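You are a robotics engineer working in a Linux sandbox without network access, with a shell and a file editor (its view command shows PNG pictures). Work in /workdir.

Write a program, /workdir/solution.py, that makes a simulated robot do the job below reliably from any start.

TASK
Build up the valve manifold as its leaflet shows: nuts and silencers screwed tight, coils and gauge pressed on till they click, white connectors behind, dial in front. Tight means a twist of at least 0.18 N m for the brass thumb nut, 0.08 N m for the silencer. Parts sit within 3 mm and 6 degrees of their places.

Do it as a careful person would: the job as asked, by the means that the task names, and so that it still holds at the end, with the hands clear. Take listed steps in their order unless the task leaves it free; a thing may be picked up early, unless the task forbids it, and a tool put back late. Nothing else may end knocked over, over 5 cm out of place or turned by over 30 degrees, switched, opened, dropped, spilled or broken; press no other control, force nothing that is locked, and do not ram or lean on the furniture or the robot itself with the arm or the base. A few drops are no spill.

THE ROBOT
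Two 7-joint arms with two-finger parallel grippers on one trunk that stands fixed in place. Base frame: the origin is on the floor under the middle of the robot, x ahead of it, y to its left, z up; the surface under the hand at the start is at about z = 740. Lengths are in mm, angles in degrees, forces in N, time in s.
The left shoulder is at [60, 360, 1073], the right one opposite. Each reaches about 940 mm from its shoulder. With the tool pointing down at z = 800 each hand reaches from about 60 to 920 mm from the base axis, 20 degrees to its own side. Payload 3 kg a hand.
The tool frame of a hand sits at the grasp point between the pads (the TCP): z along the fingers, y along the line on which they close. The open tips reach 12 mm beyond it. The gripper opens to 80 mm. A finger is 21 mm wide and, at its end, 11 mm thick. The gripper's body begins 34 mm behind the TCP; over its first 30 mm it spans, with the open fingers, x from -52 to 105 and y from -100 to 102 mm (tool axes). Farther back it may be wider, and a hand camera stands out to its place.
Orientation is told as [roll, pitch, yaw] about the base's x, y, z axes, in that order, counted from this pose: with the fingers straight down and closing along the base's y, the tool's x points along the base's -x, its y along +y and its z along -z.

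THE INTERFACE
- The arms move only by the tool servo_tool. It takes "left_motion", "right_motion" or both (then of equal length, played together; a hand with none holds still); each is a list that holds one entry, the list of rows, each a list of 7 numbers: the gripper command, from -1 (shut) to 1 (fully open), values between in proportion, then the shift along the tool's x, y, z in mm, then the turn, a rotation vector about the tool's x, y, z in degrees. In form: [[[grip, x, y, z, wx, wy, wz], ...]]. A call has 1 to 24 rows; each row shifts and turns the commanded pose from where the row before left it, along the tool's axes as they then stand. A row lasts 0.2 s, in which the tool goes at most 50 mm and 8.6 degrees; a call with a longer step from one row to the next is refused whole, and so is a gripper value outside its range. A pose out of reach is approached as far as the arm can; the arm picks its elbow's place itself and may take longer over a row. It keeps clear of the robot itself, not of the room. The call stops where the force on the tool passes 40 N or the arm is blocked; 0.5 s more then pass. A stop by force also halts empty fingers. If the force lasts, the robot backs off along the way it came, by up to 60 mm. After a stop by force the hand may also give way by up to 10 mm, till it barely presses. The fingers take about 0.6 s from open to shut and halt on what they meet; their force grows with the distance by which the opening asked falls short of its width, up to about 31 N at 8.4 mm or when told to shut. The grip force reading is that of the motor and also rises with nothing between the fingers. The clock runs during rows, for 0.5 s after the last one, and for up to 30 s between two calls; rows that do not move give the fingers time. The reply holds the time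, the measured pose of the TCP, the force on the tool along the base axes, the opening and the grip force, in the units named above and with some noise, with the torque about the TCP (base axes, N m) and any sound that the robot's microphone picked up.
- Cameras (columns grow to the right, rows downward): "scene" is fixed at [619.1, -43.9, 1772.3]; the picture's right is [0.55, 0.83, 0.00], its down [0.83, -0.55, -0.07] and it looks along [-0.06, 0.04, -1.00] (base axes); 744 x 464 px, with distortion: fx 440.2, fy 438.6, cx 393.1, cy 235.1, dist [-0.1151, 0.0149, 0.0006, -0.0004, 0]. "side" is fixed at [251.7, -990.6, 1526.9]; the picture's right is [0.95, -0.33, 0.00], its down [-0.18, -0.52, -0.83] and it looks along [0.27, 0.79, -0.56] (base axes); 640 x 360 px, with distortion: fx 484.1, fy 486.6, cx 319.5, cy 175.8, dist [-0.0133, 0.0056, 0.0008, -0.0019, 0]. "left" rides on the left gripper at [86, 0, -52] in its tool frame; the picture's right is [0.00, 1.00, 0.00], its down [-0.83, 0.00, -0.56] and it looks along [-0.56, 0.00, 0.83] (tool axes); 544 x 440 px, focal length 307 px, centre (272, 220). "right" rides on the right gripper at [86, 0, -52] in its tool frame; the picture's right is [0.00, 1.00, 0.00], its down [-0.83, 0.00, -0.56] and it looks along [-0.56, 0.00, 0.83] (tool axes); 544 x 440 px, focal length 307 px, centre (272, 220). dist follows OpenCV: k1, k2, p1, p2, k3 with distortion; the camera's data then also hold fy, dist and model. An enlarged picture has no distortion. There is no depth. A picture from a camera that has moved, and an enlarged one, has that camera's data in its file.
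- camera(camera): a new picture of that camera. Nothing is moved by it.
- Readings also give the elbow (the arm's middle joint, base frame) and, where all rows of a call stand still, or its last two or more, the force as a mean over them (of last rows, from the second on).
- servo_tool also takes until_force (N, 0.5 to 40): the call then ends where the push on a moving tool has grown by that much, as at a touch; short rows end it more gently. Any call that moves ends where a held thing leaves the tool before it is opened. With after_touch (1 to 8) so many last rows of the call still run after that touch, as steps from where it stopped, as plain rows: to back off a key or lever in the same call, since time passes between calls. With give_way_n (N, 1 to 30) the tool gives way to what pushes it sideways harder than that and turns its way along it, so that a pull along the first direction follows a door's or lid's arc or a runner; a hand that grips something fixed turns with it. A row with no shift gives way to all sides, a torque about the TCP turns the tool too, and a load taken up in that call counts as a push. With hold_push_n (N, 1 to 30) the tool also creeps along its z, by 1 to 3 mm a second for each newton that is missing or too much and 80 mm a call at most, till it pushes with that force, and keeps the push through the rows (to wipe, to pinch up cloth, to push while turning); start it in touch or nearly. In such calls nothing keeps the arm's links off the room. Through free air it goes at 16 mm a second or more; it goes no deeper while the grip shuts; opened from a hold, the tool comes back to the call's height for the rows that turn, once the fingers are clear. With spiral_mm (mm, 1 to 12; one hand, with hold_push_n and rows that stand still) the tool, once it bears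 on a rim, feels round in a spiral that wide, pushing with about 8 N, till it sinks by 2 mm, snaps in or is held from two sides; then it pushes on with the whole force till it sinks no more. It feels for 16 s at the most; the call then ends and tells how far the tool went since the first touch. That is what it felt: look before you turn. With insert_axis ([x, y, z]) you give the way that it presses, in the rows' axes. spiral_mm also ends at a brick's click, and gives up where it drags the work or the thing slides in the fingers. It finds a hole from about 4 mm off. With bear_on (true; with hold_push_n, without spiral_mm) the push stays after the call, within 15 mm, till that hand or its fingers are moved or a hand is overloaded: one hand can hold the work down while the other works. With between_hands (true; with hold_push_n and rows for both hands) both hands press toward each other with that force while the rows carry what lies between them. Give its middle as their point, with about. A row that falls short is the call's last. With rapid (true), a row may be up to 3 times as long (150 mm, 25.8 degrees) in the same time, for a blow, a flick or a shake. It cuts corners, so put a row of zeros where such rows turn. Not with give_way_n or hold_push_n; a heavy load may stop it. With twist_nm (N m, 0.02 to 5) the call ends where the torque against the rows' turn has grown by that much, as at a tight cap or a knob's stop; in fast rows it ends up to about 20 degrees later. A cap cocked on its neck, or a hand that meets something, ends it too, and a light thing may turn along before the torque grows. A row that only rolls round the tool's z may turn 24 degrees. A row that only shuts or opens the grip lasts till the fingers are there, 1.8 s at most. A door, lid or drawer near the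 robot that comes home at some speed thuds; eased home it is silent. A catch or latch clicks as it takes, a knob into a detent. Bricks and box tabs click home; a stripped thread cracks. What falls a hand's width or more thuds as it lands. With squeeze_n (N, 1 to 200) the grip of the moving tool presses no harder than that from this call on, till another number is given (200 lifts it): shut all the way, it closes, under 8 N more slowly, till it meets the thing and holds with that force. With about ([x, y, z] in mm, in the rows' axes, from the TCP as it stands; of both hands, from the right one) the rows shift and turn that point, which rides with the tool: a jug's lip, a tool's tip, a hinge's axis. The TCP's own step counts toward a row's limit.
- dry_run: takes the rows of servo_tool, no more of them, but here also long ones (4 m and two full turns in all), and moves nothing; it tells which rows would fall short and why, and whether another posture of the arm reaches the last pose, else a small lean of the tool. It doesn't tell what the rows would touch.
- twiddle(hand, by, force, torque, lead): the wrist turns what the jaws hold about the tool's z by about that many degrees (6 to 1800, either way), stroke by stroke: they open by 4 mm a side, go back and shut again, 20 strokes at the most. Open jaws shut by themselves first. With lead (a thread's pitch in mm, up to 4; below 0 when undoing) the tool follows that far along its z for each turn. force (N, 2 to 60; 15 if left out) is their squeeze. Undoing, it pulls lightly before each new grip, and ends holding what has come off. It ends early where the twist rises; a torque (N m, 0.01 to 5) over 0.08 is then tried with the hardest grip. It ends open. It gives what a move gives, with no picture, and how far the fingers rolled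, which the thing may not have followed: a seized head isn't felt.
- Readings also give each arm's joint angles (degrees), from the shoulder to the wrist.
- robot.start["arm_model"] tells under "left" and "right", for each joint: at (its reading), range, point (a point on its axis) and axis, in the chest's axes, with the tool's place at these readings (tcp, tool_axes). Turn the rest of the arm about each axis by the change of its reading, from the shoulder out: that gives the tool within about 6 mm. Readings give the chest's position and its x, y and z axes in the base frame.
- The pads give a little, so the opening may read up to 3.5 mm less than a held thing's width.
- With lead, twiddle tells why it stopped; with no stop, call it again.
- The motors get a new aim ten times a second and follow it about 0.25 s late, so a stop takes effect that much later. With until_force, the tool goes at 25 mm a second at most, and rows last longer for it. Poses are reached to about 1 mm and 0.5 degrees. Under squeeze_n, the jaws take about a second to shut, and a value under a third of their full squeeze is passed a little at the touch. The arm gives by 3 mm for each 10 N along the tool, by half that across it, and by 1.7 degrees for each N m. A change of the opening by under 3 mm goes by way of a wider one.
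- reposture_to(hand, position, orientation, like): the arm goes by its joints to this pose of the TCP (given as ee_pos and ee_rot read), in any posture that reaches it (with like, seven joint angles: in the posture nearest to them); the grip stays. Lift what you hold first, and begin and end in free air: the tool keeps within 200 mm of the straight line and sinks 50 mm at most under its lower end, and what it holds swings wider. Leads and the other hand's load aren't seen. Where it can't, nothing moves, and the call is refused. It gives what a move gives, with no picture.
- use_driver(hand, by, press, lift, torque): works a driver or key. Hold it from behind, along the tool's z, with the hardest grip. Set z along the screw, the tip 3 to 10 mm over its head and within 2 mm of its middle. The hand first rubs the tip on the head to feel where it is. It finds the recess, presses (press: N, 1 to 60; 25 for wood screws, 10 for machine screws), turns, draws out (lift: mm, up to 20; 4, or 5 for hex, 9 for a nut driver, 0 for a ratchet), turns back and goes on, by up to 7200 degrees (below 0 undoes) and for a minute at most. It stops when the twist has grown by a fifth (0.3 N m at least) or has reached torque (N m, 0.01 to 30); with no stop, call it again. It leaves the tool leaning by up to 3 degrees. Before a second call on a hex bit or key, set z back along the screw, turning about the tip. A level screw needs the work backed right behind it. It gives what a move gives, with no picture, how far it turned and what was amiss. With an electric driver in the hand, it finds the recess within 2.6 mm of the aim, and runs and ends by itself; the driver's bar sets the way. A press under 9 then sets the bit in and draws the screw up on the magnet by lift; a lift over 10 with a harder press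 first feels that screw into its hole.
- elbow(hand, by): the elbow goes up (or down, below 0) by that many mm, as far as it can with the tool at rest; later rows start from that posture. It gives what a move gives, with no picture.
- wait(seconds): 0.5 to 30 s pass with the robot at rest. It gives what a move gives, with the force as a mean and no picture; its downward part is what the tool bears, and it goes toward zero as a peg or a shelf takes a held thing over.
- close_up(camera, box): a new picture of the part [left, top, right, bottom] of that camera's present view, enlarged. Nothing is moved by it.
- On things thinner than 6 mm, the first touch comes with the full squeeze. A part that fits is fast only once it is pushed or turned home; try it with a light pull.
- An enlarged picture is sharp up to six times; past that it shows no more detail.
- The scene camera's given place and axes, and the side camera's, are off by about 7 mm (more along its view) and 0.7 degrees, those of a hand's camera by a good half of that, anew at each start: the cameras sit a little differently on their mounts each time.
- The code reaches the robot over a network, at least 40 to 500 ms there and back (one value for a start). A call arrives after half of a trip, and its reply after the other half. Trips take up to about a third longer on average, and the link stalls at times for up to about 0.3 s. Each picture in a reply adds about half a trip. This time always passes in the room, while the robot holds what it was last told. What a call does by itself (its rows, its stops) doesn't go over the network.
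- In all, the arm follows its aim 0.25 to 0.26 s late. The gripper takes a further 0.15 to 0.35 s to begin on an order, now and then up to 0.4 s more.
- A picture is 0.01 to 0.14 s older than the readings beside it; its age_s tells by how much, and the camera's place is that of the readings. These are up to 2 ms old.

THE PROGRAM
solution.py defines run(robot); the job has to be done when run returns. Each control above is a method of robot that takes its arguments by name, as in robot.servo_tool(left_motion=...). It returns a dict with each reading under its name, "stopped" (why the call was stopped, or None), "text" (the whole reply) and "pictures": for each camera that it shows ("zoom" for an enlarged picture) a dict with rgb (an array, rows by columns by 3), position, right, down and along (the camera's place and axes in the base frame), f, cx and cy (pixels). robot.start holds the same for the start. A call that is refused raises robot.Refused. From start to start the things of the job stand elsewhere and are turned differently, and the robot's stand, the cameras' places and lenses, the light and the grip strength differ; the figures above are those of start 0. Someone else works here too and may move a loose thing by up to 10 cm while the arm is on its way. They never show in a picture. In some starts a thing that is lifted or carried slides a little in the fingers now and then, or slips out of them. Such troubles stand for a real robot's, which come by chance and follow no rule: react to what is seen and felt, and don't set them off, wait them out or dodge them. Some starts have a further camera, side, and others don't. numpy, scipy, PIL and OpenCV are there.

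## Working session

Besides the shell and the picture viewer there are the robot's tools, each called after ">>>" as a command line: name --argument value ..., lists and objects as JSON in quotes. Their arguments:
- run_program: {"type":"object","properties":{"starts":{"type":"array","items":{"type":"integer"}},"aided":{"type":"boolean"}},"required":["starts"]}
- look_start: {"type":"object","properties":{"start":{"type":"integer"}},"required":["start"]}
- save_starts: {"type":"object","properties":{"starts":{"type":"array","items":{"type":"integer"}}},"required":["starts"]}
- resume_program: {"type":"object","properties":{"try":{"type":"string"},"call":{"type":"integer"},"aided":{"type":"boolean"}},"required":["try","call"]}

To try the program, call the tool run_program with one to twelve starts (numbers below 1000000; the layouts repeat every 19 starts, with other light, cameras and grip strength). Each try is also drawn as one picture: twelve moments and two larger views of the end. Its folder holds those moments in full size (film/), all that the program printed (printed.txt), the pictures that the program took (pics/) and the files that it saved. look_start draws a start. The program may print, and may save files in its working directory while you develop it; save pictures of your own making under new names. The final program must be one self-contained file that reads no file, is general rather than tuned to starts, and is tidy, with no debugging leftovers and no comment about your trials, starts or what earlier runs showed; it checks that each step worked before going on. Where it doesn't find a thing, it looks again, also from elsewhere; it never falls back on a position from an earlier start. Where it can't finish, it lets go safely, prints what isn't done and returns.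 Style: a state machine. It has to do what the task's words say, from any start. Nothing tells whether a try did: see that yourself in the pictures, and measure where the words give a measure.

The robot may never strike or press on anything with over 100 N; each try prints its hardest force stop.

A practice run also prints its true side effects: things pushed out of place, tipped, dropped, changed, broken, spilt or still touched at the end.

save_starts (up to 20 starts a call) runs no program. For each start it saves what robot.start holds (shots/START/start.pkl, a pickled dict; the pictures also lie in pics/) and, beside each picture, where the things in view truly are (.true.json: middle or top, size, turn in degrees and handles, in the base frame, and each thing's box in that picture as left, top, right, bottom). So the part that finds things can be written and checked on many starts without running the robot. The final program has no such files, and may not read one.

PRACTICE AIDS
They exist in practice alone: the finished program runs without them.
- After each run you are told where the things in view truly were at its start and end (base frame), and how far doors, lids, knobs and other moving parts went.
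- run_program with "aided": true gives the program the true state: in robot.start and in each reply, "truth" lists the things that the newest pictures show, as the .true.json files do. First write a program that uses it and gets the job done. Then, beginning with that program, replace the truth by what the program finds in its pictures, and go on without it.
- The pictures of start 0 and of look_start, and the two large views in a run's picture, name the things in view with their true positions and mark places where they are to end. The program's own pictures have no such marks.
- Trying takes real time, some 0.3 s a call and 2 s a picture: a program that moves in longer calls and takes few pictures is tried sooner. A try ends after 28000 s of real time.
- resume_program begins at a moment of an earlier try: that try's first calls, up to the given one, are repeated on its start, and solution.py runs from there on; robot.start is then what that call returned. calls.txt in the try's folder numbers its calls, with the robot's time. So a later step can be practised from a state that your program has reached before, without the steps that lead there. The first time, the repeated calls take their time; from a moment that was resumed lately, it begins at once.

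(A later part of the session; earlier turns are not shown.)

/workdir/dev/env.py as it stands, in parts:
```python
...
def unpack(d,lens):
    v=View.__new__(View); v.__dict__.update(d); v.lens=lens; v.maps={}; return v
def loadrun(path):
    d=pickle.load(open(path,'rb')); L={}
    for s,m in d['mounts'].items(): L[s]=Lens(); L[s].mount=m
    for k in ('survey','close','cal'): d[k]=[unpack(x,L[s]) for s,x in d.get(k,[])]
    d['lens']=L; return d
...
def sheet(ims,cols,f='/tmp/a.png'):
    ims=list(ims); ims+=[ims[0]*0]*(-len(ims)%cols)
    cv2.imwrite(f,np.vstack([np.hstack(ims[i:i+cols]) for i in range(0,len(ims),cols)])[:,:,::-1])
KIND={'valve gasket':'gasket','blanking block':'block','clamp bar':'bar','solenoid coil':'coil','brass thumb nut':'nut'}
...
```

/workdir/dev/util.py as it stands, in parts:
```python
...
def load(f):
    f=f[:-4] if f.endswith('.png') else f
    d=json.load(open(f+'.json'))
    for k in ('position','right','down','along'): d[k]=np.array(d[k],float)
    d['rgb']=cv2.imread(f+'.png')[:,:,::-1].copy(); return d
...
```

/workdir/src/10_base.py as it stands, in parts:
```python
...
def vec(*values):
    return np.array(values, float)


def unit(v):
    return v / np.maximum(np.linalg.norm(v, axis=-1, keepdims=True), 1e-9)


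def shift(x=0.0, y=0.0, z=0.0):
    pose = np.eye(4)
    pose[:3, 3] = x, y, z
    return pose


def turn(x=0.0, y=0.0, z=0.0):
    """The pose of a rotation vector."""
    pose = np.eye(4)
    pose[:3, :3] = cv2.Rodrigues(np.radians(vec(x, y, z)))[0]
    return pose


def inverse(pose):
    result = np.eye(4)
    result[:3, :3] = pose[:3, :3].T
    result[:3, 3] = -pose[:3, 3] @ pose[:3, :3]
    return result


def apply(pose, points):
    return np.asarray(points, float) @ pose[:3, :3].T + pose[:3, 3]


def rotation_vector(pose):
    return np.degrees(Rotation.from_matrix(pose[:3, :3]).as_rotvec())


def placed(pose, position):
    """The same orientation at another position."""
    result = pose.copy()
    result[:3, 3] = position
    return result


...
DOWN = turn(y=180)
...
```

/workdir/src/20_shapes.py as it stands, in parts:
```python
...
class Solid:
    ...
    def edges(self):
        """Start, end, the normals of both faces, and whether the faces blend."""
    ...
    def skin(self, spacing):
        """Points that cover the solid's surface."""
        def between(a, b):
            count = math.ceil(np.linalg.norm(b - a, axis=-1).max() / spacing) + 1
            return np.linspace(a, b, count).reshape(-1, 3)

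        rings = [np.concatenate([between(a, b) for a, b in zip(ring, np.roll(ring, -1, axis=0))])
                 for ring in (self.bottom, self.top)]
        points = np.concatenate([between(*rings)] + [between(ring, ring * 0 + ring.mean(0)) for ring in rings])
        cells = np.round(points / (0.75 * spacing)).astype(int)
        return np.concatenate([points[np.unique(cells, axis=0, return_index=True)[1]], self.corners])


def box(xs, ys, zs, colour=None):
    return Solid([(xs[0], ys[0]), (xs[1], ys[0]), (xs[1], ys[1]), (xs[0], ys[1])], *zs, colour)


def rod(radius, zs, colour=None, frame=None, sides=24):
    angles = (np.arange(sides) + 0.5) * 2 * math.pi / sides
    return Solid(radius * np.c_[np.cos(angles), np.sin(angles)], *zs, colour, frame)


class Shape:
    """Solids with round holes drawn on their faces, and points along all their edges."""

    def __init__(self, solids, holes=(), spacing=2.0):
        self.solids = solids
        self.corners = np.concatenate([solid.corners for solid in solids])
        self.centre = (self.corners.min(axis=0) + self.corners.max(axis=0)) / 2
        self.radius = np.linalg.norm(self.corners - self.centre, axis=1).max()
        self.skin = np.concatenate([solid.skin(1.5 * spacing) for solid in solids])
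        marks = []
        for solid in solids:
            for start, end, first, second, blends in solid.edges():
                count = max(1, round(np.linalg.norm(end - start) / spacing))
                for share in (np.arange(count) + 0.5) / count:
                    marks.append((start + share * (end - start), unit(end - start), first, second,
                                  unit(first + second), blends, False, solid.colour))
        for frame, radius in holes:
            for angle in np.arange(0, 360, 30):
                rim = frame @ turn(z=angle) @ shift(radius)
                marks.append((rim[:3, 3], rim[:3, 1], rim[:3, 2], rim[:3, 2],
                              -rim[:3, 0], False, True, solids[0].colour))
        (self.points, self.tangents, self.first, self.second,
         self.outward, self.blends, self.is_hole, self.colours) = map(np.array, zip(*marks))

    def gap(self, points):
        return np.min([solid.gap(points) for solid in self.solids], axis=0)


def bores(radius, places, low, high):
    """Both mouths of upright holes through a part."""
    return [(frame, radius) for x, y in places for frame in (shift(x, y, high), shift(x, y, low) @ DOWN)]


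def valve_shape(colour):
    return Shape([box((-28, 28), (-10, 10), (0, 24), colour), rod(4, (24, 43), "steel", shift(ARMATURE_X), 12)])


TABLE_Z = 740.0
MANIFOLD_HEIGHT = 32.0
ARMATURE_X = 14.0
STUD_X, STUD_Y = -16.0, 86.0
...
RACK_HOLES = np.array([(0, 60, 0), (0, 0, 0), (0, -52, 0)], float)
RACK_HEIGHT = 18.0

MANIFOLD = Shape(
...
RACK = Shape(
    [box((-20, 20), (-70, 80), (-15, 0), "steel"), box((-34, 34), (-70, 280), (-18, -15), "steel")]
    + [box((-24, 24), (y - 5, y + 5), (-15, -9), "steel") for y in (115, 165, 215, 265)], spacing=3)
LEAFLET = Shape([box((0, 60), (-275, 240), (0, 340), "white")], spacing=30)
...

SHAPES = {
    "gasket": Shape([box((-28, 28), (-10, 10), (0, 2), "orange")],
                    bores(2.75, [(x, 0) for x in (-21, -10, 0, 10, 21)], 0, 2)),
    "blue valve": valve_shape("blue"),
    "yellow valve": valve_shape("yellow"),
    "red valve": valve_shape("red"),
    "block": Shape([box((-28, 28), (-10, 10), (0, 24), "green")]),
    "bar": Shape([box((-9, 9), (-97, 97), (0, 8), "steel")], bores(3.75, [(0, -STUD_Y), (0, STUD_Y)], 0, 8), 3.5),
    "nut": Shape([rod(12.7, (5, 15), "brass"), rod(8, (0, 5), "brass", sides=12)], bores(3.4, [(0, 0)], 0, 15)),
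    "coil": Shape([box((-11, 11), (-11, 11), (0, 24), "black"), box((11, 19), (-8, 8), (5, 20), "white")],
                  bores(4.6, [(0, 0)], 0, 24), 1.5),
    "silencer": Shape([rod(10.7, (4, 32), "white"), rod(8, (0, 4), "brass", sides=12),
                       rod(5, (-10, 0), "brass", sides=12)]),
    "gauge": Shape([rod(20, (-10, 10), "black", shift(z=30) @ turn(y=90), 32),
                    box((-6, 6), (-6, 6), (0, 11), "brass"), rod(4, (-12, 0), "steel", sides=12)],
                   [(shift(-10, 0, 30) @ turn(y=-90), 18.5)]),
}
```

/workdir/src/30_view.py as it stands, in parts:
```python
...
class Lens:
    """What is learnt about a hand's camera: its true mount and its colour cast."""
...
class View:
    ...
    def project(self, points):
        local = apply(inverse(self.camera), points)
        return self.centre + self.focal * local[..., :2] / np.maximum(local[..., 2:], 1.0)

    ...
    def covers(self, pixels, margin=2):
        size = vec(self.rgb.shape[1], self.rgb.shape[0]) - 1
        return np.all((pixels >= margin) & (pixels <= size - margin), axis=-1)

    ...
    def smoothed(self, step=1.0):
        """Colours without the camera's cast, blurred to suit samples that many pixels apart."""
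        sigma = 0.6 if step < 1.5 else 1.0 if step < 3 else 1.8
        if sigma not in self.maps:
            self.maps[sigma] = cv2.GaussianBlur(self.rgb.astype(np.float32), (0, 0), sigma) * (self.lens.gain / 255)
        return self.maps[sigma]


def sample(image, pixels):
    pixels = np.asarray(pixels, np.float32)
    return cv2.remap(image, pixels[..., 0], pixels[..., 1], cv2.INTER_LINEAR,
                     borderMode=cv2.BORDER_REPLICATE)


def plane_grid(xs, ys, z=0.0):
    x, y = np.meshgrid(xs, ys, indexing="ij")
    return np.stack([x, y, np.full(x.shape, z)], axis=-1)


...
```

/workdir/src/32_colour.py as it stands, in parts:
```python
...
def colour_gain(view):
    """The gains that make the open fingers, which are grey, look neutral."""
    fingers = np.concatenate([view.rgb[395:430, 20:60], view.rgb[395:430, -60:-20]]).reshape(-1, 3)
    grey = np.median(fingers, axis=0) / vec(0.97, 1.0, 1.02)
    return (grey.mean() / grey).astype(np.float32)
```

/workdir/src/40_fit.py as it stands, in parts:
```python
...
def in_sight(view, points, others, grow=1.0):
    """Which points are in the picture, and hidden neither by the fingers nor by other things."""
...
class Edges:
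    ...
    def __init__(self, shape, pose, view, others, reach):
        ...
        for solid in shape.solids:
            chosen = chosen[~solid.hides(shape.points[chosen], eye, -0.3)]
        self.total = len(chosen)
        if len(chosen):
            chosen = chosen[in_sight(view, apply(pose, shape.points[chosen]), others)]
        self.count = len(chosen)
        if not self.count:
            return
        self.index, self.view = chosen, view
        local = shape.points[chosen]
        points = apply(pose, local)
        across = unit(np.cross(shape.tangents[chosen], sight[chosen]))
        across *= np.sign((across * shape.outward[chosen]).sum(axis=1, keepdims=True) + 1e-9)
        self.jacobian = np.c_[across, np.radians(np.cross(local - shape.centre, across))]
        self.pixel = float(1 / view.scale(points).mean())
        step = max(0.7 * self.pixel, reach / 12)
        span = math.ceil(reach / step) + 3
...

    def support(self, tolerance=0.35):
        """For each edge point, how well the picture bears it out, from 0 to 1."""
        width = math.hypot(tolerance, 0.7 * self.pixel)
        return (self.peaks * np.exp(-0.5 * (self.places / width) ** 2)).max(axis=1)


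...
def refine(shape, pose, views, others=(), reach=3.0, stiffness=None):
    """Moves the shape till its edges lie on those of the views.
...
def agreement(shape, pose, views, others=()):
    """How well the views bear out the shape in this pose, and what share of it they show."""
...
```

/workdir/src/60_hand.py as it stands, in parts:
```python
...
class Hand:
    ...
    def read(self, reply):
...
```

View /tmp/a.png

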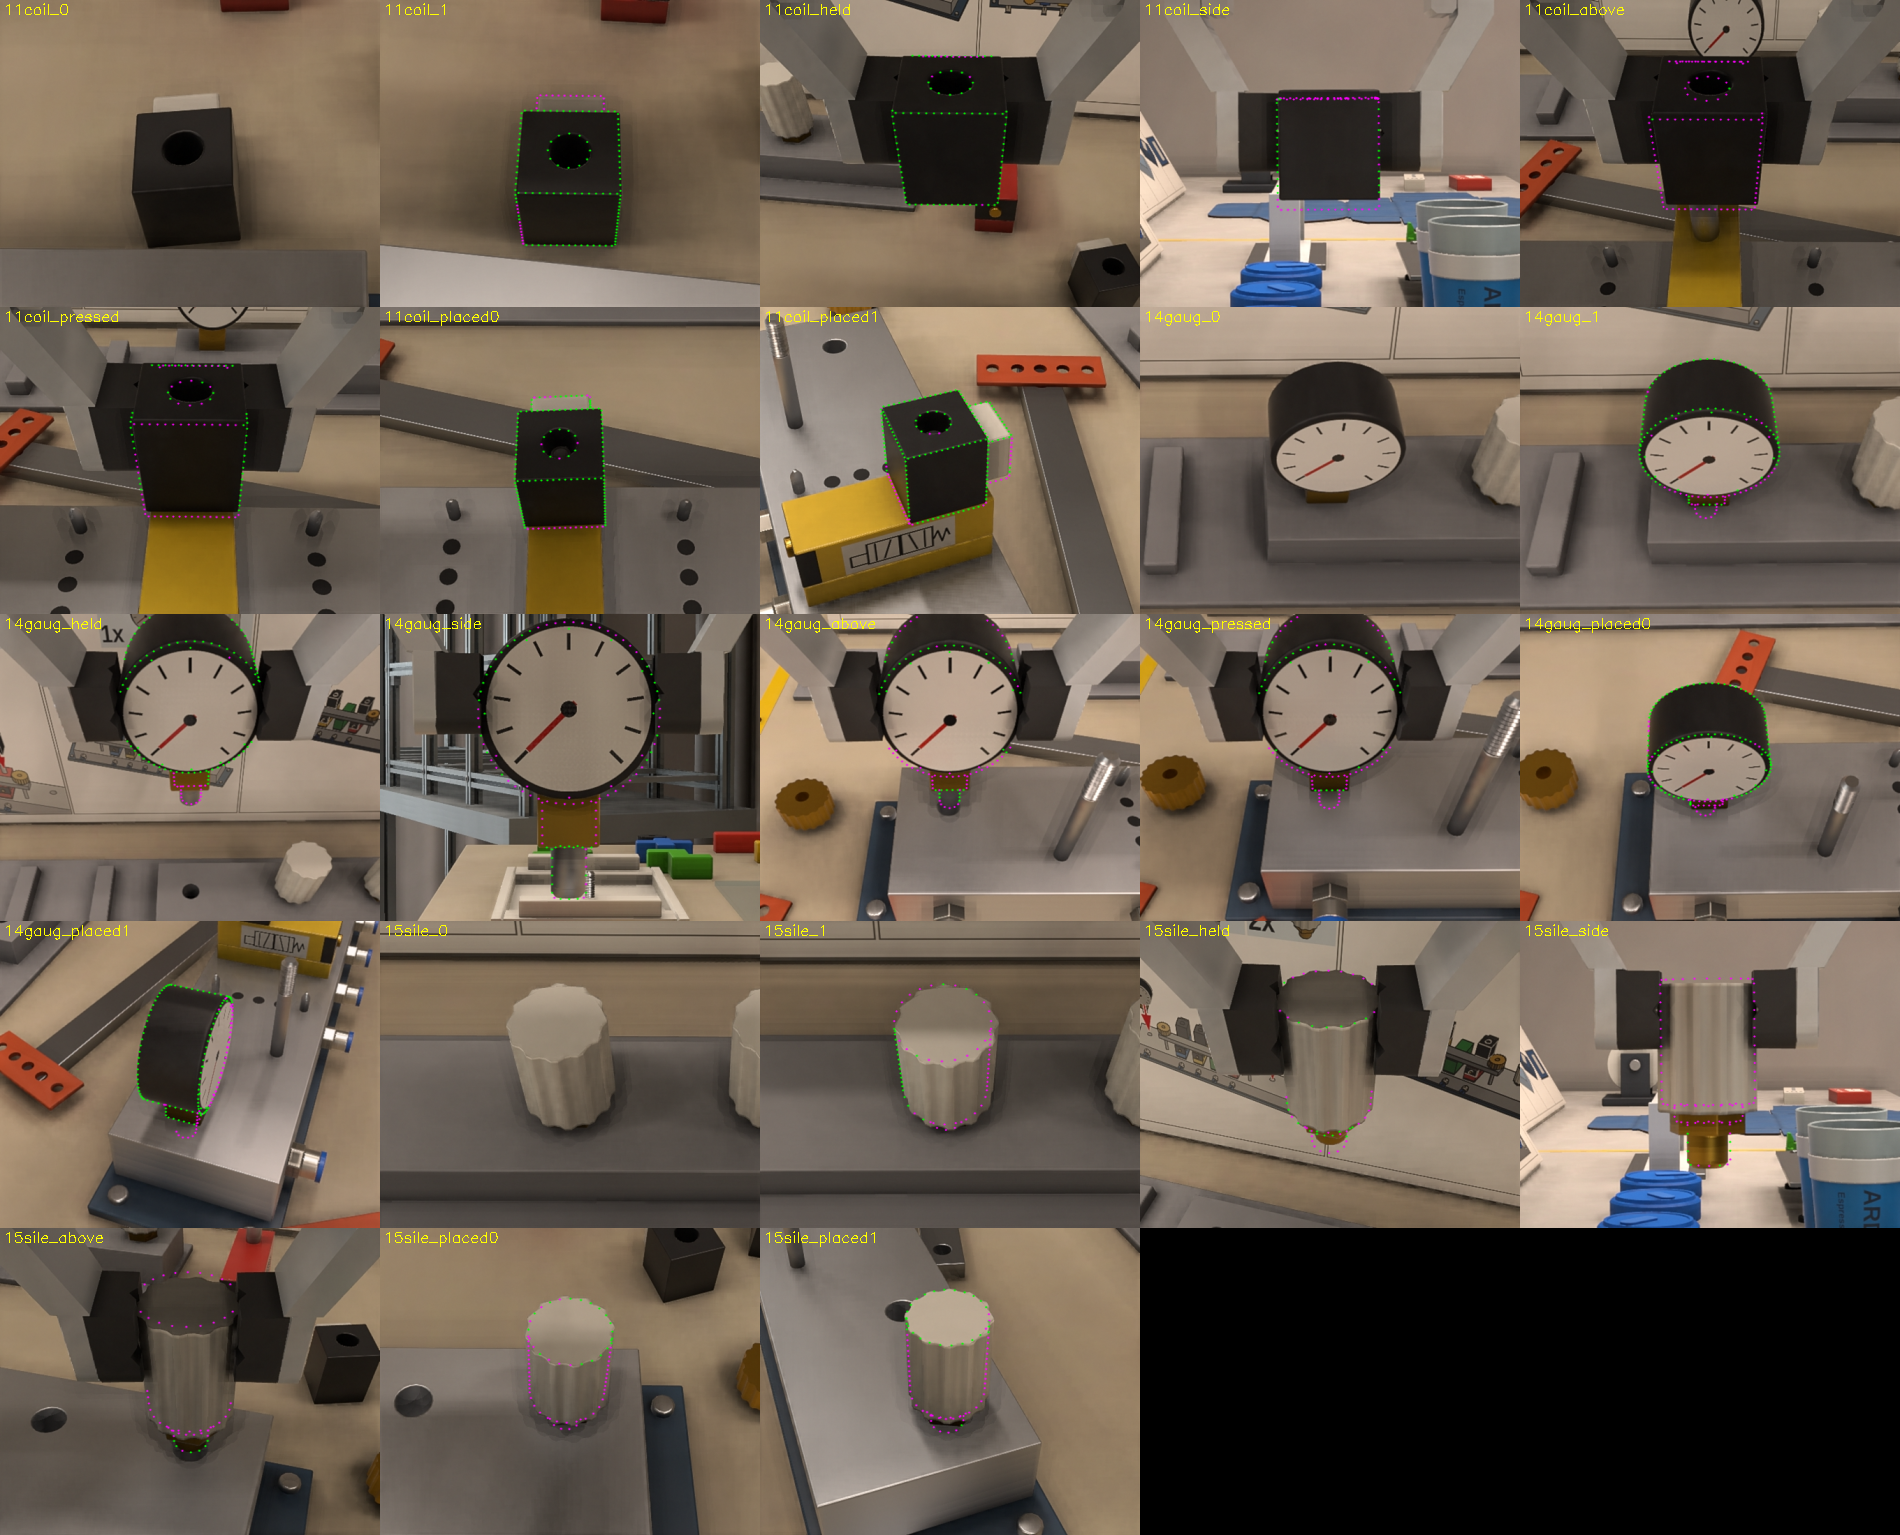

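```bash
cd /workdir; tail -n +44 runs/020_start38/log.txt | cut -c1-150 | grep -v STATE | head -50; cat > /tmp/t.py <<'E'
exec(open('/workdir/dev/env.py').read())
for st in (1,5,7,11,14):
    d=loadrun(f'/workdir/runs/008_start{st}/data.pkl'); F=d['frame']
    for L in d['lens'].values(): L.gain=colour_gain([v for v in d['survey'] if v.lens is L][0])
    sil=sorted([t for t in d['things'] if t['name']=='silencer'],key=lambda t:-t['centre'][1])[0]
    r0=shift(*sil['centre'][:2],758)@turn(z=sil['yaw'])
    V=d['survey']+d['close']
    for z in (-2,0,2):
        r=refine(RACK,shift(z=z)@r0,V,reach=3); print(st,z,(inverse(r0)@r)[:3,3],rotation_vector(r),np.round(agreement(RACK,r,V),2))
    out=[]
    for v in d['survey']:
        g=apply(F,plane_grid(np.arange(-100,200,6.),np.arange(-330,300,6.),-32)); p=v.project(g); ok=v.covers(p)&(p[...,1]<330)
        c=sample(v.smoothed(),p)[ok]; w=(c[:,0]-c[:,2])/(c.max(1)+.02); out.append(f'{np.median(w):.2f}/{np.median(c.max(1)):.2f}')
    print('  table warmth/value',out,[L.gain for L in d['lens'].values()])
E
python /tmp/t.py
```

```text
14gaug press False [ 0.17 -0.04  0.05] r[-0.1  -0.6   0.19] [-2.4  2.7 21. ] ['heard: snap']
14gaug open 43.1 [0.  0.  0.9] []
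14gaug PLACED [0.86 1.28 0.83] r[ 2.21 -0.81  1.51] (0.5038315978569353, 1.0)
15sile fit d [-0.6   0.95  1.4 ] r[0. 0. 0.] (0.2286099398744801, 1.0)
15sile right cost 0.1 G [-0.  0. 28.] r[  0. 180.   0.] 21.4
15sile touch False [ 0.92 -0.33 -0.1 ] r[-0.2 -0.2  0.4]
15sile grip 20.7 29.6 [-1.  -0.2  0.2] []
15sile lift 20.7 29.6 [-0.7 -0.3  0.6] []
15sile inhand [-3.1   0.32  0.33] r[ 0.87  0.18 -0.22] (0.24184093111081922, 0.6463414634146342)
15sile insert True [-0.47  0.13  6.49] r[ 0.1 -0.  -0.1] [-0.5 -1.   0.5] []
15sile stroke 0 total 0 z 3.7 0.11 t ['t: 331.8']
    290 21.5 10.3 [ 0.6  2.9 -3.9] [ 0.   -0.01  0.  ] []
15sile stroke 1 total 290 z 3.18 0.1 t ['t: 345.5']
    290 21.1 10.8 [0.2 1.2 0.5] [-0.03 -0.02 -0.04] []
15sile stroke 2 total 580 z 1.79 0.12 t ['t: 359.0']
    290 21.5 10.2 [-0.4  0.1 -0.3] [-0.03  0.04 -0.01] []
15sile stroke 3 total 870 z 2.44 0.09 t ['t: 372.5']
    209 21.2 10.4 [ 0.  -0.9 -1.3] [0.   0.01 0.02] ['stopped in row 13 (right hand): the torque grew by the amount asked; the commanded pose is now t
15sile hard 28.7 [-0.01 -0.01  0.03]
15sile tight -8.8 [-0.06 -0.03  0.13] [ 0.3 -0.6 -0.4] []
15sile PLACED [-0.38  0.75  2.45] r[ 1.59 -0.83 15.13] (0.20604197387130163, 1.0)
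10nut fit d [-0.44  0.26 -0.1 ] r[0. 0. 0.] (0.5207145678179047, 1.0)
10nut right cost 0.4 G [-0.   0.  14.5] r[180.   0.   0.] 25.4
10nut touch False [-0.28  0.2   0.5 ] r[ 0.1 -0.1 -0.2]
10nut grip 24.4 30.6 [-0.5  0.6 -0.2] []
10nut lift 24.4 29.6 [-1.3  0.4 -0.4] []
10nut inhand [-1.2  -0.03 -0.66] r[-0.03  0.18 -0.49] (0.6868001089454294, 0.68)
10nut insert True [ 0.19 -0.15  6.48] r[-0.2  0.1  0.1] [ 0.6  0.9 -0.7] []
n2 stroke 0 total 0 z 6.11 0.64 t ['t: 432.6']
    290 24.3 12.1 [-2.  -2.5  1.6] [-0.05  0.08 -0.05] []
n2 stroke 1 total 290 z 5.22 0.63 t ['t: 446.2']
    290 24.8 10.7 [-3.9 -0.2  0. ] [ 0.04  0.03 -0.01] []
n2 stroke 2 total 580 z 3.85 0.62 t ['t: 460.0']
    290 24.6 10.0 [-4.5 -2.   0. ] [ 0.   -0.06 -0.04] []
n2 stroke 3 total 871 z 3.42 0.63 t ['t: 474.0']
    290 25.1 10.4 [-2.1 -2.6 -0.6] [-0.03  0.01  0.  ] []
n2 stroke 4 total 1161 z 2.81 0.64 t ['t: 486.4']
    290 24.6 11.6 [1.4 6.5 0.4] [ 0.02 -0.01 -0.02] []
n2 stroke 5 total 1451 z 1.99 0.63 t ['t: 501.4']
    290 25.2 11.6 [ 2.8  2.1 -0.4] [ 0.   -0.04  0.03] []
n2 stroke 6 total 1742 z 1.38 0.61 t ['t: 515.3']
    290 24.6 11.6 [ 1.3  2.4 -0.1] [ 0.01 -0.03  0.  ] []
n2 stroke 7 total 2032 z 0.34 0.62 t ['t: 530.0']
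    157 24.4 10.2 [0.2 0.6 0.2] [ 0.01 -0.03  0.02] ['stopped in row 9 (right hand): the torque grew by the amount asked; the commanded pose is now th
n2 hard 28.3 [0.   0.02 0.01]
n2 tight 43.0 [ 0.01 -0.02  0.14] [-0.5  1.3 -0.1] []
n2 tight 37.9 [0.01 0.01 0.27] [0.3 0.5 0.3] []
10nut PLACED [-0.11 -0.04 -0.08] r[  -1.36   -0.65 -149.9 ] (0.5698952807215467, 1.0)
1 -2 [-0.43  0.25  1.38] [-0.07  0.7   0.07] [0.42 1.  ]
1 0 [-0.43  0.25  1.38] [-0.07  0.71  0.07] [0.42 1.  ]
1 2 [-0.43  0.25  1.38] [-0.07  0.71  0.07] [0.42 1.  ]
  table warmth/value ['0.10/0.60', '0.10/0.60', '0.11/0.59', '0.10/0.66', '0.13/0.49', '0.13/0.44', '0.14/0.54', '0.13/0.51'] [array([0.98, 1.  , 1.03], dtype=float32), array([1.03, 1.  , 0.97], dtype=float32)]
5 -2 [0.37 0.13 0.45] [0.16 0.08 0.22] [0.37 1.  ]
5 0 [0.36 0.13 0.46] [0.15 0.08 0.22] [0.37 1.  ]
5 2 [0.36 0.13 0.46] [0.15 0.08 0.21] [0.37 1.  ]
  table warmth/value ['0.16/0.50', '0.18/0.43', '0.17/0.49', '0.16/0.46', '0.16/0.44', '0.17/0.43', '0.17/0.43', '0.16/0.43'] [array([0.92, 0.99, 1.11], dtype=float32), array([1.  , 0.98, 1.02], dtype=float32)]
7 -2 [0.01 0.08 1.1 ] [ 0.2  -0.05  0.15] [0.38 1.  ]
7 0 [0.01 0.08 1.09] [ 0.21 -0.05  0.15] [0.38 1.  ]
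7 2 [0.01 0.08 1.1 ] [ 0.2  -0.05  0.15] [0.38 1.  ]
  table warmth/value ['0.11/0.68', '0.11/0.59', '0.11/0.68', '0.11/0.71', '0.10/0.58', '0.10/0.58', '0.11/0.59', '0.10/0.60'] [array([1.05, 1.  , 0.96], dtype=float32), array([1.04, 0.99, 0.98], dtype=float32)]
11 -2 [-0.74 -0.06  1.75] [-0.01 -0.06  0.6 ] [0.38 1.  ]
11 0 [-0.75 -0.06  1.76] [-0.01 -0.06  0.6 ] [0.38 1.  ]
11 2 [-0.74 -0.06  1.75] [-0.01 -0.06  0.6 ] [0.38 1.  ]
  table warmth/value ['0.15/0.56', '0.16/0.49', '0.15/0.54', '0.14/0.66', '0.11/0.54', '0.12/0.42', '0.13/0.44', '0.12/0.49'] [array([0.94, 1.  , 1.07], dtype=float32), array([0.93, 1.  , 1.08], dtype=float32)]
14 -2 [-0.39  0.11  1.18] [0.22 0.72 0.25] [0.36 1.  ]
14 0 [-0.4   0.11  1.18] [0.22 0.72 0.25] [0.36 1.  ]
14 2 [-0.4   0.11  1.19] [0.22 0.72 0.25] [0.36 1.  ]
  table warmth/value ['0.13/0.56', '0.14/0.55', '0.14/0.51', '0.13/0.60', '0.18/0.53', '0.18/0.49', '0.19/0.44', '0.18/0.54'] [array([0.94, 1.01, 1.05], dtype=float32), array([0.95, 1.01, 1.04], dtype=float32)]
```

```bash
cd /workdir; cat > dev/t_shape.py <<'E'
exec(open('/workdir/dev/env.py').read())
def loadv(run):
    d=pickle.load(open(f'/workdir/runs/{run}/data.pkl','rb')); L={}
    for s,m in d['mounts'].items(): L[s]=Lens(); L[s].mount=m; L[s].gain=d['gains'][s]
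    return d['frame'],{n:(unpack(x,L[s]),kw) for n,(s,x,kw) in d['views'].items()}
import collections
D=collections.defaultdict(list)
for run in ('020_start38','020_start57','017_start38','016_start0'):
    F,V=loadv(run)
    for n,(v,kw) in V.items():
        if n.endswith('_1') and 'pose' in kw: D[kw['k']].append(('pick',[V[n[:-1]+'0'][0],v],kw['pose']))
        if n.endswith('placed1'): D[kw['k']].append(('placed',[V[n[:-1]+'0'][0],v],kw['pose']))
        if n.endswith('_side'): D[kw['k']].append(('held',[V[n[:-4]+'held'][0],v],kw['pose']))
def fitdims(kind,build,x0,sets,steps=(0.8,0.4,0.2,0.1)):
    x=np.array(x0,float); poses=[p for _,_,p in sets]
    def ev(x,re=False):
        s=build(*x); t=0
        for i,(w,V,_) in enumerate(sets):
            p=refine(s,poses[i],V,reach=2 if re else 1.2,stiffness=[.01,.01,.01,3,3,.01])
            if re: poses[i]=p
            t+=agreement(s,p,V)[0]
        return t/len(sets)
    best=ev(x,True)
    for st in steps:
        best=ev(x,True)
        for k in range(len(x)):
            for sg in (1,-1):
                while True:
                    y=x.copy(); y[k]+=sg*st; e=ev(y)
                    if e>best+1e-4: best,x=e,y
                    else: break
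    print(kind,x,round(best,3),'z',[round(p[2,3],1) for p in poses])
if __name__=='__main__':
    S=lambda k:[e for e in D[k] if e[0]!='held']
    w=sys.argv[1]
    if w=='a':
        fitdims('coil',lambda a,h,c,cw,c0,c1,r:Shape([box((-a,a),(-a,a),(0,h),"black"),box((a,c),(-cw,cw),(c0,c1),"white")],bores(r,[(0,0)],0,h),1.5),[11,24,19,8,5,20,4.6],S('coil'))
        fitdims('gauge',lambda r,t,t2,z,b,d:Shape([rod(r,(-t,t2),"black",shift(z=z)@turn(y=90),32),box((-b,b),(-b,b),(0,11),"brass")],[(shift(-t,0,z)@turn(y=-90),d)]),[19.5,10,10,30.5,6.5,18.5],S('gauge'))
        fitdims('nut',lambda r,z0,z1,h:Shape([rod(r,(z0,z1),"brass"),rod(8,(0,z0),"brass",sides=12)],bores(h,[(0,0)],0,z1)),[12.7,5,15,3.4],S('nut'))
    else:
        fitdims('yellow',lambda a,b,h,x,r,t:Shape([box((-a,a),(-b,b),(0,h),'yellow'),rod(r,(h,t),"steel",shift(x),12)]),[28,10,24,14,4,43],S('yellow valve'))
        fitdims('gasket',lambda a,b,h,r:Shape([box((-a,a),(-b,b),(0,h),"orange")],bores(r,[(x,0) for x in (-21,-10,0,10,21)],0,h)),[28,10,2,2.75],S('gasket')[:6])
        fitdims('block',lambda a,b,h:Shape([box((-a,a),(-b,b),(0,h),'green')]),[28,10,24],S('block'))
        fitdims('sil',lambda r,z0,z1:Shape([rod(r,(z0,z1),"white")]),[10.5,6,34],S('silencer'))
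E
(timeout 550 python dev/t_shape.py a & timeout 550 python dev/t_shape.py b; wait)
```

```text
coil [10.8 23.1 18.3  7.6  5.  19.6  4.5] 0.611 z [np.float64(741.3), np.float64(797.1), np.float64(740.7), np.float64(797.3)]
gauge [19.8  9.8 10.  30.3  6.7 18.1] 0.534 z [np.float64(760.3), np.float64(772.5), np.float64(760.8), np.float64(772.6)]
nut [12.9  5.6 15.   3.4] 0.551 z [np.float64(739.7), np.float64(805.8), np.float64(739.6), np.float64(806.2), np.float64(739.3), np.float64(804.2), np.float64(739.2)]
yellow [27.8  9.9 23.3 14.2  4.  41.2] 0.561 z [np.float64(739.7), np.float64(773.0), np.float64(739.9), np.float64(773.3), np.float64(739.6), np.float64(774.6)]
gasket [27.9  10.    1.7   2.75] 0.668 z [np.float64(743.3), np.float64(772.3), np.float64(739.9), np.float64(772.6), np.float64(740.5), np.float64(772.6)]
block [27.8  9.8 23.5] 0.688 z [np.float64(740.4), np.float64(774.5)]
sil [11.4  5.5 33.4] 0.324 z [np.float64(759.1), np.float64(772.3), np.float64(758.7), np.float64(772.3)]
```

```bash
cd /workdir; python - <<'E'
import re
p='src/20_shapes.py'; s=open(p).read()
a=s.index('class Shape:'); b=s.index('def valve_shape')
s=s[:a]+'''class Shape:
    """Solids with round marks on their faces, and points along their edges and on their faces.

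    rests are the shape's own directions that can point up when it lies on the table.
    """

    def __init__(self, solids, rings=(), rests=((0, 0, 1),), spacing=2.0, bevel=0.35, roughness=0.35):
        self.solids, self.rests, self.roughness = solids, unit(np.array(rests, float)), roughness
        self.colour = solids[0].colour
        self.corners = np.concatenate([solid.corners for solid in solids])
        self.centre = (self.corners.min(axis=0) + self.corners.max(axis=0)) / 2
        self.radius = np.linalg.norm(self.corners - self.centre, axis=1).max()
        self.skin = np.concatenate([solid.skin(1.5 * spacing) for solid in solids])
        marks = []
        for solid in solids:
            for start, end, first, second, blends in solid.edges():
                count = max(1, round(np.linalg.norm(end - start) / spacing))
                outward = unit(first + second)
                for share in (np.arange(count) + 0.5) / count:
                    point = start + share * (end - start) - (0 if blends else bevel) * outward
                    marks.append((point, unit(end - start), first, second, outward, blends, False, solid.colour))
        for frame, radius in rings:
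            for angle in np.arange(0, 360, 30 if radius < 10 else 10):
                rim = frame @ turn(z=angle) @ shift(radius)
                marks.append((rim[:3, 3], rim[:3, 1], rim[:3, 2], rim[:3, 2], -rim[:3, 0], False, True, self.colour))
        (self.points, self.tangents, self.first, self.second,
         self.outward, self.blends, self.is_ring, self.colours) = map(np.array, zip(*marks))
        self.patches = []
        for solid in solids:
            points, areas = solid.patches(2.5 * spacing)
            bare = self.gap(points + 0.3 * unit(areas)) > 0
            for frame, radius in rings:
                local = apply(inverse(frame), points)
                bare &= (abs(local[:, 2]) > 0.1) | (np.hypot(local[:, 0], local[:, 1]) > radius)
            self.patches.append((solid.colour, points[bare], areas[bare]))

    def gap(self, points):
        return np.min([solid.gap(points) for solid in self.solids], axis=0)

    def resting(self, orientation, place):
        """The pose in which the shape touches the table with its centre over that place."""
        corners = apply(placed(orientation, 0), self.corners - self.centre)
        return placed(orientation, (place[0], place[1], TABLE_Z - corners[:, 2].min())) @ shift(*-self.centre)


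def bores(radius, places, low, high):
    """Both mouths of upright holes through a part."""
    return [(frame, radius) for x, y in places for frame in (shift(x, y, high), shift(x, y, low) @ DOWN)]


'''+s[b:]
s=s.replace('''        return np.concatenate([points[np.unique(cells, axis=0, return_index=True)[1]], self.corners])
''','''        return np.concatenate([points[np.unique(cells, axis=0, return_index=True)[1]], self.corners])

    def patches(self, spacing):
        """Points on the faces, and for each its normal times the area that it stands for."""
        stride = max(1, len(self.bottom) // 8)
        low, high = self.bottom[::stride], self.top[::stride]
        quads = [(low[k - 1], low[k], high[k], high[k - 1]) for k in range(len(low))]
        for ring in (low[::-1], high):
            middle = ring.mean(axis=0)
            quads += [ring] if len(ring) == 4 else [(middle, ring[k - 1], ring[k], middle) for k in range(len(ring))]
        points, areas = [], []
        for a, b, c, d in quads:
            counts = [max(1, round(np.linalg.norm(side) / spacing)) for side in (b - a, c - b)]
            for u, v in itertools.product(*((np.arange(count) + 0.5) / count for count in counts)):
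                along, across = (1 - v) * (b - a) + v * (c - d), (1 - u) * (d - a) + u * (c - b)
                points.append(a + u * (b - a) + v * across)
                areas.append(np.cross(along, across) / np.prod(counts))
        return np.array(points), np.array(areas)
''')
a=s.index('def valve_shape'); b=s.index('TABLE_Z = 740')
s=s[:a]+'''def valve_shape(colour):
    return Shape([box((-28, 28), (-10, 10), (0, 24), colour), rod(4, (24, 42.5), "steel", shift(ARMATURE_X), 12)],
                 rests=[(0, 0, 1), (0, 1, 0), (0, -1, 0), (1, 0, 0), (-1, 0, 0), (0.45, 0, -1)])


'''+s[b:]
s=s.replace('RACK_HEIGHT = 18.0\n','')
s=s.replace('''    [box((-20, 20), (-70, 80), (-15, 0), "steel"), box((-34, 34), (-70, 280), (-18, -15), "steel")]
    + [box((-24, 24), (y - 5, y + 5), (-15, -9), "steel") for y in (115, 165, 215, 265)], spacing=3)''','''    [box((-20, 20), (-70, 80), (-17, 0), "steel"), box((-34, 34), (-70, 280), (-20, -17), "steel")]
    + [box((-24, 24), (y - 5, y + 5), (-17, -11), "steel") for y in (115, 165, 215, 265)], spacing=4)''')
a=s.index('SHAPES = {')
s=s[:a]+'''SHAPES = {
    "gasket": Shape([box((-28, 28), (-10, 10), (0, 2), "orange")],
                    bores(2.75, [(x, 0) for x in (-21, -10, 0, 10, 21)], 0, 2), bevel=0.15),
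    "blue valve": valve_shape("blue"),
    "yellow valve": valve_shape("yellow"),
    "red valve": valve_shape("red"),
    "block": Shape([box((-28, 28), (-10, 10), (0, 24), "green")], [(shift(x) @ DOWN, 2.75) for x in (-21, 21)],
                   rests=[(0, 0, 1), (0, 1, 0), (1, 0, 0), (0, 0, -1)]),
    "bar": Shape([box((-9, 9), (-97, 97), (0, 8), "steel")], bores(3.75, [(0, -STUD_Y), (0, STUD_Y)], 0, 8),
                 rests=[(0, 0, 1), (1, 0, 0)], spacing=3.5),
    "nut": Shape([rod(13, (5.3, 15), "brass"), rod(8, (0, 5.3), "brass", sides=12)], bores(3.4, [(0, 0)], 0, 15),
                 rests=[(0, 0, 1), (0, 0, -1), (1, 0, 0)], bevel=0.2, roughness=0.45),
    "coil": Shape([box((-11, 11), (-11, 11), (0, 24), "black"), box((11, 18.7), (-8, 8), (4, 20), "white")],
                  bores(4.5, [(0, 0)], 0, 24), rests=[(0, 0, 1), (0, 1, 0), (1, 0, 0), (-1, 0, 0)],
                  spacing=1.5, bevel=0.45),
    "silencer": Shape([rod(10.9, (6, 34), "white"), rod(8.4, (0, 6), "brass", sides=12),
                       rod(4.7, (-8, 0), "brass", sides=12)], rests=[(1, 0, 0), (0, 0, -1)], roughness=0.7),
    "gauge": Shape([rod(20, (-10, 10), "black", shift(z=30.3) @ turn(y=90), 32),
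                    box((-7, 7), (-7, 7), (0, 11), "brass"), rod(4, (-12, 0), "steel", sides=12)],
                   [(shift(-10, 0, 30.3) @ turn(y=-90), 18.1)],
                   rests=[(1, 0, 0), (-1, 0, 0), (0, 1, 0.38), (0, -1, 0.38)]),
}

'''
open(p,'w').write(s)
p='src/40_fit.py'; s=open(p).read()
s=s.replace('is_hole','is_ring').replace('''    def support(self, tolerance=0.35):
        """For each edge point, how well the picture bears it out, from 0 to 1."""
        width = math.hypot(tolerance, 0.7 * self.pixel)''','''    def support(self):
        """For each edge point, how well the picture bears it out, from 0 to 1."""
        width = math.hypot(self.shape.roughness, 0.7 * self.pixel)''').replace('self.index, self.view = chosen, view','self.index, self.shape = chosen, shape')
open(p,'w').write(s)
E
cat > /tmp/t.py <<'E'
exec(open('/workdir/dev/env.py').read())
print({k:sum(len(p) for _,p,_ in s.patches) for k,s in SHAPES.items()},sum(len(p) for _,p,_ in RACK.patches))
ims=[]
for st,idx in ((1,0),(5,1),(7,5),(11,4)):
    d=loadrun(f'/workdir/runs/008_start{st}/data.pkl'); F=d['frame']
    for L in d['lens'].values(): L.gain=colour_gain([v for v in d['survey'] if v.lens is L][0])
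    v=d['survey'][idx]; c=v.smoothed(2); w=(c[...,0]-c[...,2])/(c.max(2)+.02)
    ims+=[v.rgb[::-1,::-1],np.repeat((np.clip(w*3+.3,0,1)*255).astype('u1')[::-1,::-1,None],3,2)]
sheet(ims,4)
E
python /tmp/t.py
```

```text
{'gasket': 98, 'blue valve': 296, 'yellow valve': 296, 'red valve': 296, 'block': 234, 'bar': 136, 'nut': 72, 'coil': 240, 'silencer': 92, 'gauge': 164} 683
```

View /tmp/a.png

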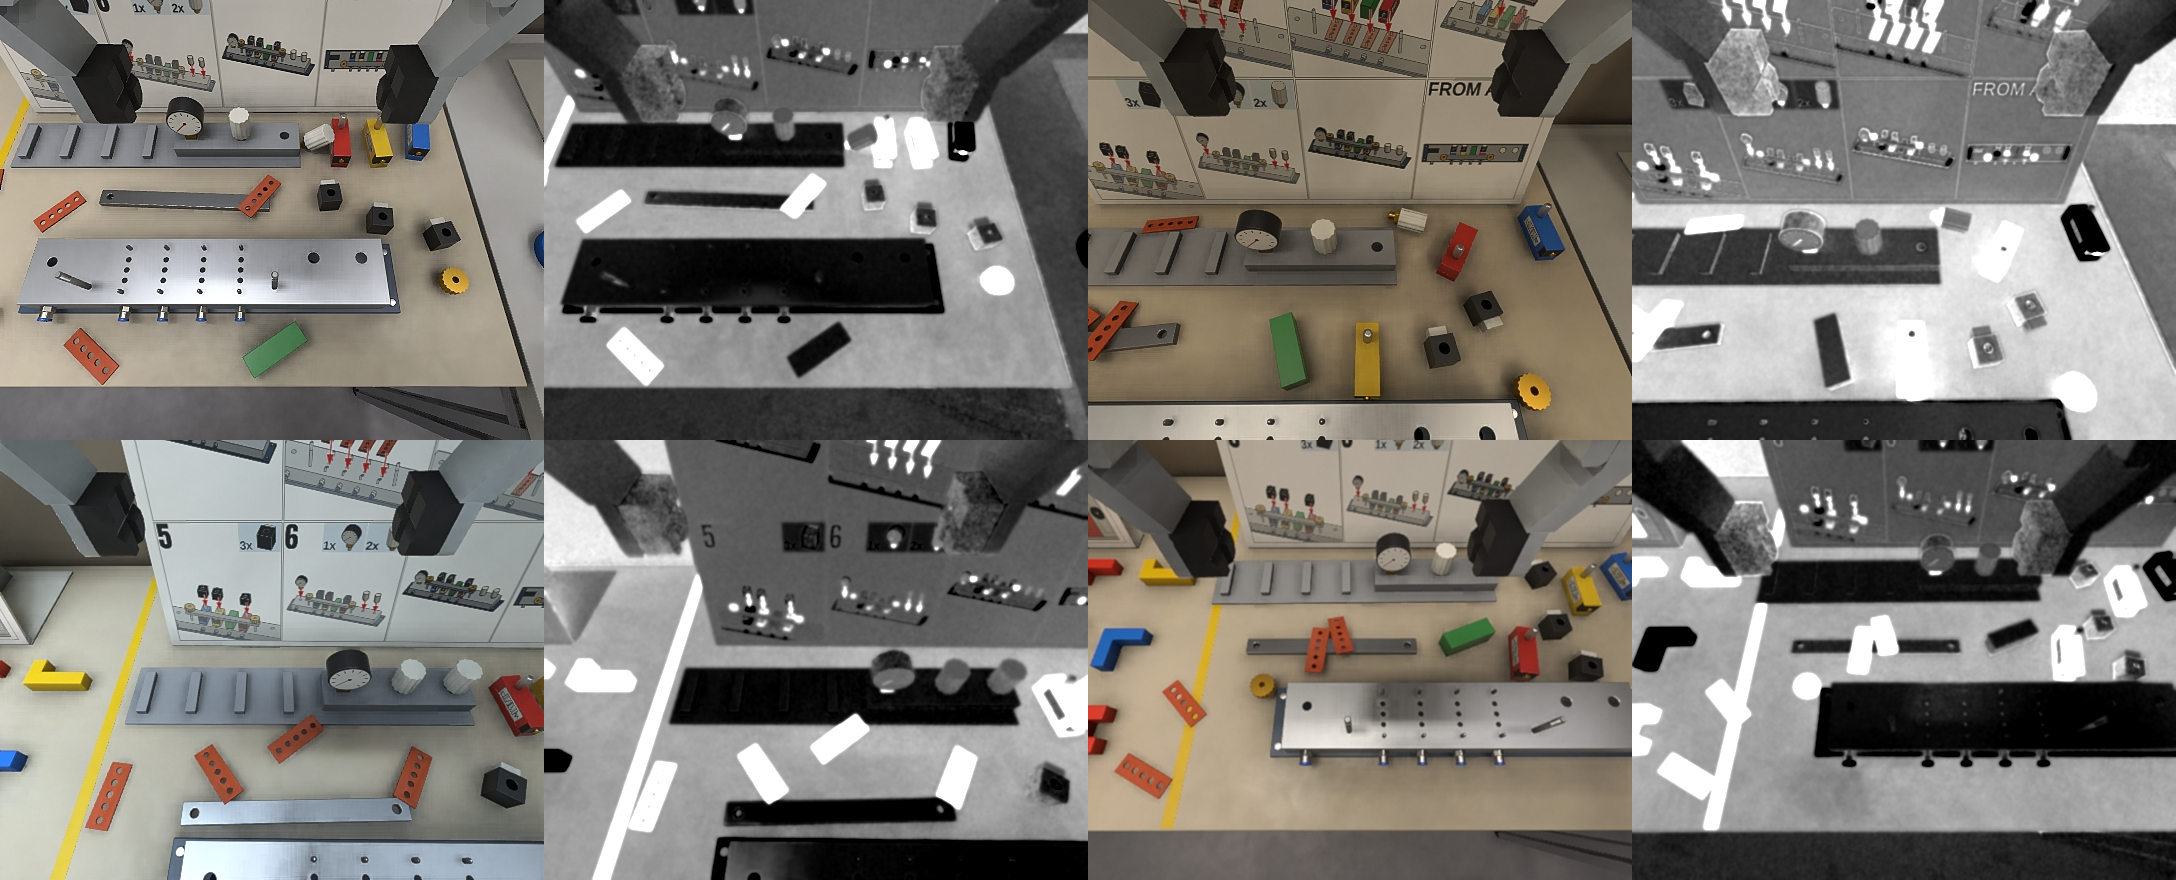

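```bash
cd /workdir; cat > /tmp/t.py <<'E'
exec(open('/workdir/dev/env.py').read())
import collections
for mode in ('finger','table'):
  print(mode); R=collections.defaultdict(list)
  for st in (1,5,7,11,14):
    d=loadrun(f'/workdir/runs/008_start{st}/data.pkl'); F=d['frame']
    for L in d['lens'].values():
        V=[v for v in d['survey'] if v.lens is L]
        if mode=='finger': L.gain=colour_gain(V[0])
        else:
            v=V[0]; g=apply(F,plane_grid(np.r_[-95:-55:4.,50:125:4.],np.arange(-250,250,4.),-32)); p=v.project(g); ok=v.covers(p)
            c=sample(v.rgb.astype('f4'),p)[ok]; ch=np.median(c/c.mean(1,keepdims=True),0); L.gain=(vec(1.06,1.01,0.93)/ch).astype('f4')
            print(st,ch,np.median(c.mean(1)).round(), colour_gain(v)*ch,end=' | ')
        for t in d['things']:
            k=KIND.get(t['name'],t['name']); P=vec(*t['centre'])+(0,0,{'gasket':1,'bar':4,'nut':7,'coil':12,'silencer':21,'gauge':23,'block':12}.get(k,3))
            P=apply(shift(*P)@turn(z=t.get('yaw',0)),{'gasket':(0,15.5,0),'nut':(8,0,0),'coil':(8,0,0)}.get(k,(0,0,0)))
            for v in V+[v for v in d['close'] if v.lens is L]:
                p=v.project(P)
                if v.covers(p,10) and in_sight(v,P[None],[])[0] and (p[1]<330 or v.focal>310):
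                    c=v.smoothed(2)[int(p[1]+.5),int(p[0]+.5)]; h,s,val=cv2.cvtColor(c[None,None],cv2.COLOR_RGB2HSV)[0,0]
                    R[k].append(((h+60)%360-60,s,val,(c[0]-c[2])/(val+.02)))
    if mode=='table': print()
  for k,x in sorted(R.items()): print(f'{k:13s}',len(x),*[np.percentile(np.array(x)[:,j],[5,20,50,80,95]) for j in range(4)])
E
python /tmp/t.py
```

```text
finger
bar           38 [ -4.74  13.36 210.76 219.9  228.06] [0.01 0.03 0.06 0.11 0.26] [0.18 0.24 0.33 0.5  0.71] [-0.11 -0.07 -0.03  0.05  0.24]
block         30 [123.74 125.29 126.54 130.61 134.51] [0.32 0.41 0.5  0.54 0.55] [0.28 0.34 0.42 0.52 0.62] [-0.09 -0.08 -0.05 -0.04 -0.03]
blue valve    24 [216.73 216.91 217.33 217.91 218.15] [0.74 0.74 0.74 0.76 0.76] [0.41 0.47 0.56 0.67 0.74] [-0.73 -0.73 -0.72 -0.72 -0.71]
coil          100 [-16.72  19.62  46.36 217.24 261.16] [0.01 0.02 0.05 0.07 0.12] [0.1  0.13 0.17 0.23 0.29] [-0.06 -0.04  0.01  0.06  0.11]
gasket        130 [12.37 13.05 13.76 14.38 15.11] [0.63 0.66 0.7  0.74 0.77] [0.36 0.43 0.51 0.63 0.74] [0.61 0.64 0.68 0.71 0.73]
gauge         21 [  5.83  26.58 147.35 220.66 263.98] [0.01 0.02 0.04 0.06 0.08] [0.11 0.11 0.13 0.16 0.2 ] [-0.05 -0.03 -0.    0.03  0.07]
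nut           48 [39.48 40.34 41.4  43.43 45.32] [0.69 0.72 0.76 0.85 0.89] [0.22 0.28 0.47 0.77 0.9 ] [0.67 0.7  0.73 0.8  0.82]
red valve     43 [2.52 2.88 3.25 4.26 7.43] [0.47 0.73 0.75 0.77 0.79] [0.4  0.47 0.55 0.65 0.74] [0.45 0.7  0.72 0.74 0.75]
silencer      71 [39.52 44.5  53.65 68.26 83.78] [0.01 0.03 0.05 0.08 0.14] [0.33 0.5  0.63 0.79 0.92] [0.01 0.02 0.05 0.07 0.13]
yellow valve  37 [46.31 46.81 47.93 48.37 48.61] [0.73 0.77 0.79 0.8  0.82] [0.47 0.57 0.66 0.72 0.79] [0.7  0.75 0.77 0.78 0.8 ]
table
1 [1.08 1.02 0.9 ] 143.0 [1.06 1.01 0.92] | 1 [1.04 1.02 0.94] 113.0 [1.07 1.02 0.91] | 
5 [1.18 1.03 0.79] 118.0 [1.08 1.02 0.88] | 5 [1.09 1.04 0.87] 102.0 [1.09 1.02 0.88] | 
7 [1.01 1.02 0.96] 170.0 [1.06 1.02 0.92] | 7 [1.02 1.03 0.95] 134.0 [1.06 1.01 0.93] | 
11 [1.14 1.02 0.84] 134.0 [1.07 1.02 0.89] | 11 [1.13 1.02 0.85] 127.0 [1.05 1.01 0.92] | 
14 [1.14 1.   0.86] 152.0 [1.07 1.01 0.91] | 14 [1.15 1.   0.84] 126.0 [1.1  1.01 0.88] | 
bar           38 [-14.49  30.91 221.12 227.79 247.67] [0.01 0.06 0.09 0.12 0.25] [0.17 0.24 0.34 0.51 0.74] [-0.12 -0.11 -0.07  0.01  0.23]
block         30 [128.41 129.86 130.67 132.98 136.38] [0.32 0.41 0.51 0.54 0.56] [0.28 0.33 0.42 0.52 0.62] [-0.1  -0.09 -0.09 -0.08 -0.07]
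blue valve    24 [217.44 217.93 218.35 218.64 218.79] [0.74 0.74 0.76 0.76 0.78] [0.43 0.49 0.58 0.69 0.74] [-0.74 -0.74 -0.73 -0.72 -0.72]
coil          100 [-30.7   24.97 226.1  249.11 281.91] [0.01 0.03 0.05 0.07 0.08] [0.1  0.13 0.18 0.24 0.29] [-0.07 -0.05 -0.02  0.02  0.07]
gasket        130 [11.95 12.58 13.31 13.76 14.54] [0.63 0.65 0.69 0.72 0.75] [0.35 0.42 0.51 0.64 0.73] [0.61 0.63 0.67 0.69 0.71]
gauge         21 [ 27.63 219.98 234.84 259.25 269.58] [0.01 0.02 0.04 0.06 0.07] [0.11 0.11 0.13 0.16 0.21] [-0.06 -0.05 -0.03 -0.01  0.02]
nut           48 [39.81 40.9  41.61 43.6  45.11] [0.68 0.71 0.75 0.85 0.88] [0.21 0.27 0.46 0.76 0.9 ] [0.66 0.69 0.72 0.79 0.81]
red valve     43 [1.19 2.54 2.81 3.35 3.67] [0.43 0.71 0.74 0.76 0.77] [0.39 0.46 0.56 0.65 0.74] [0.41 0.69 0.72 0.73 0.74]
silencer      71 [ 35.01  41.66  60.09 165.57 217.95] [0.   0.01 0.01 0.03 0.11] [0.33 0.51 0.63 0.79 0.92] [-0.02 -0.    0.01  0.03  0.1 ]
yellow valve  37 [46.65 47.31 47.91 48.49 48.84] [0.7  0.77 0.78 0.8  0.82] [0.46 0.55 0.66 0.72 0.79] [0.68 0.75 0.76 0.77 0.79]
```

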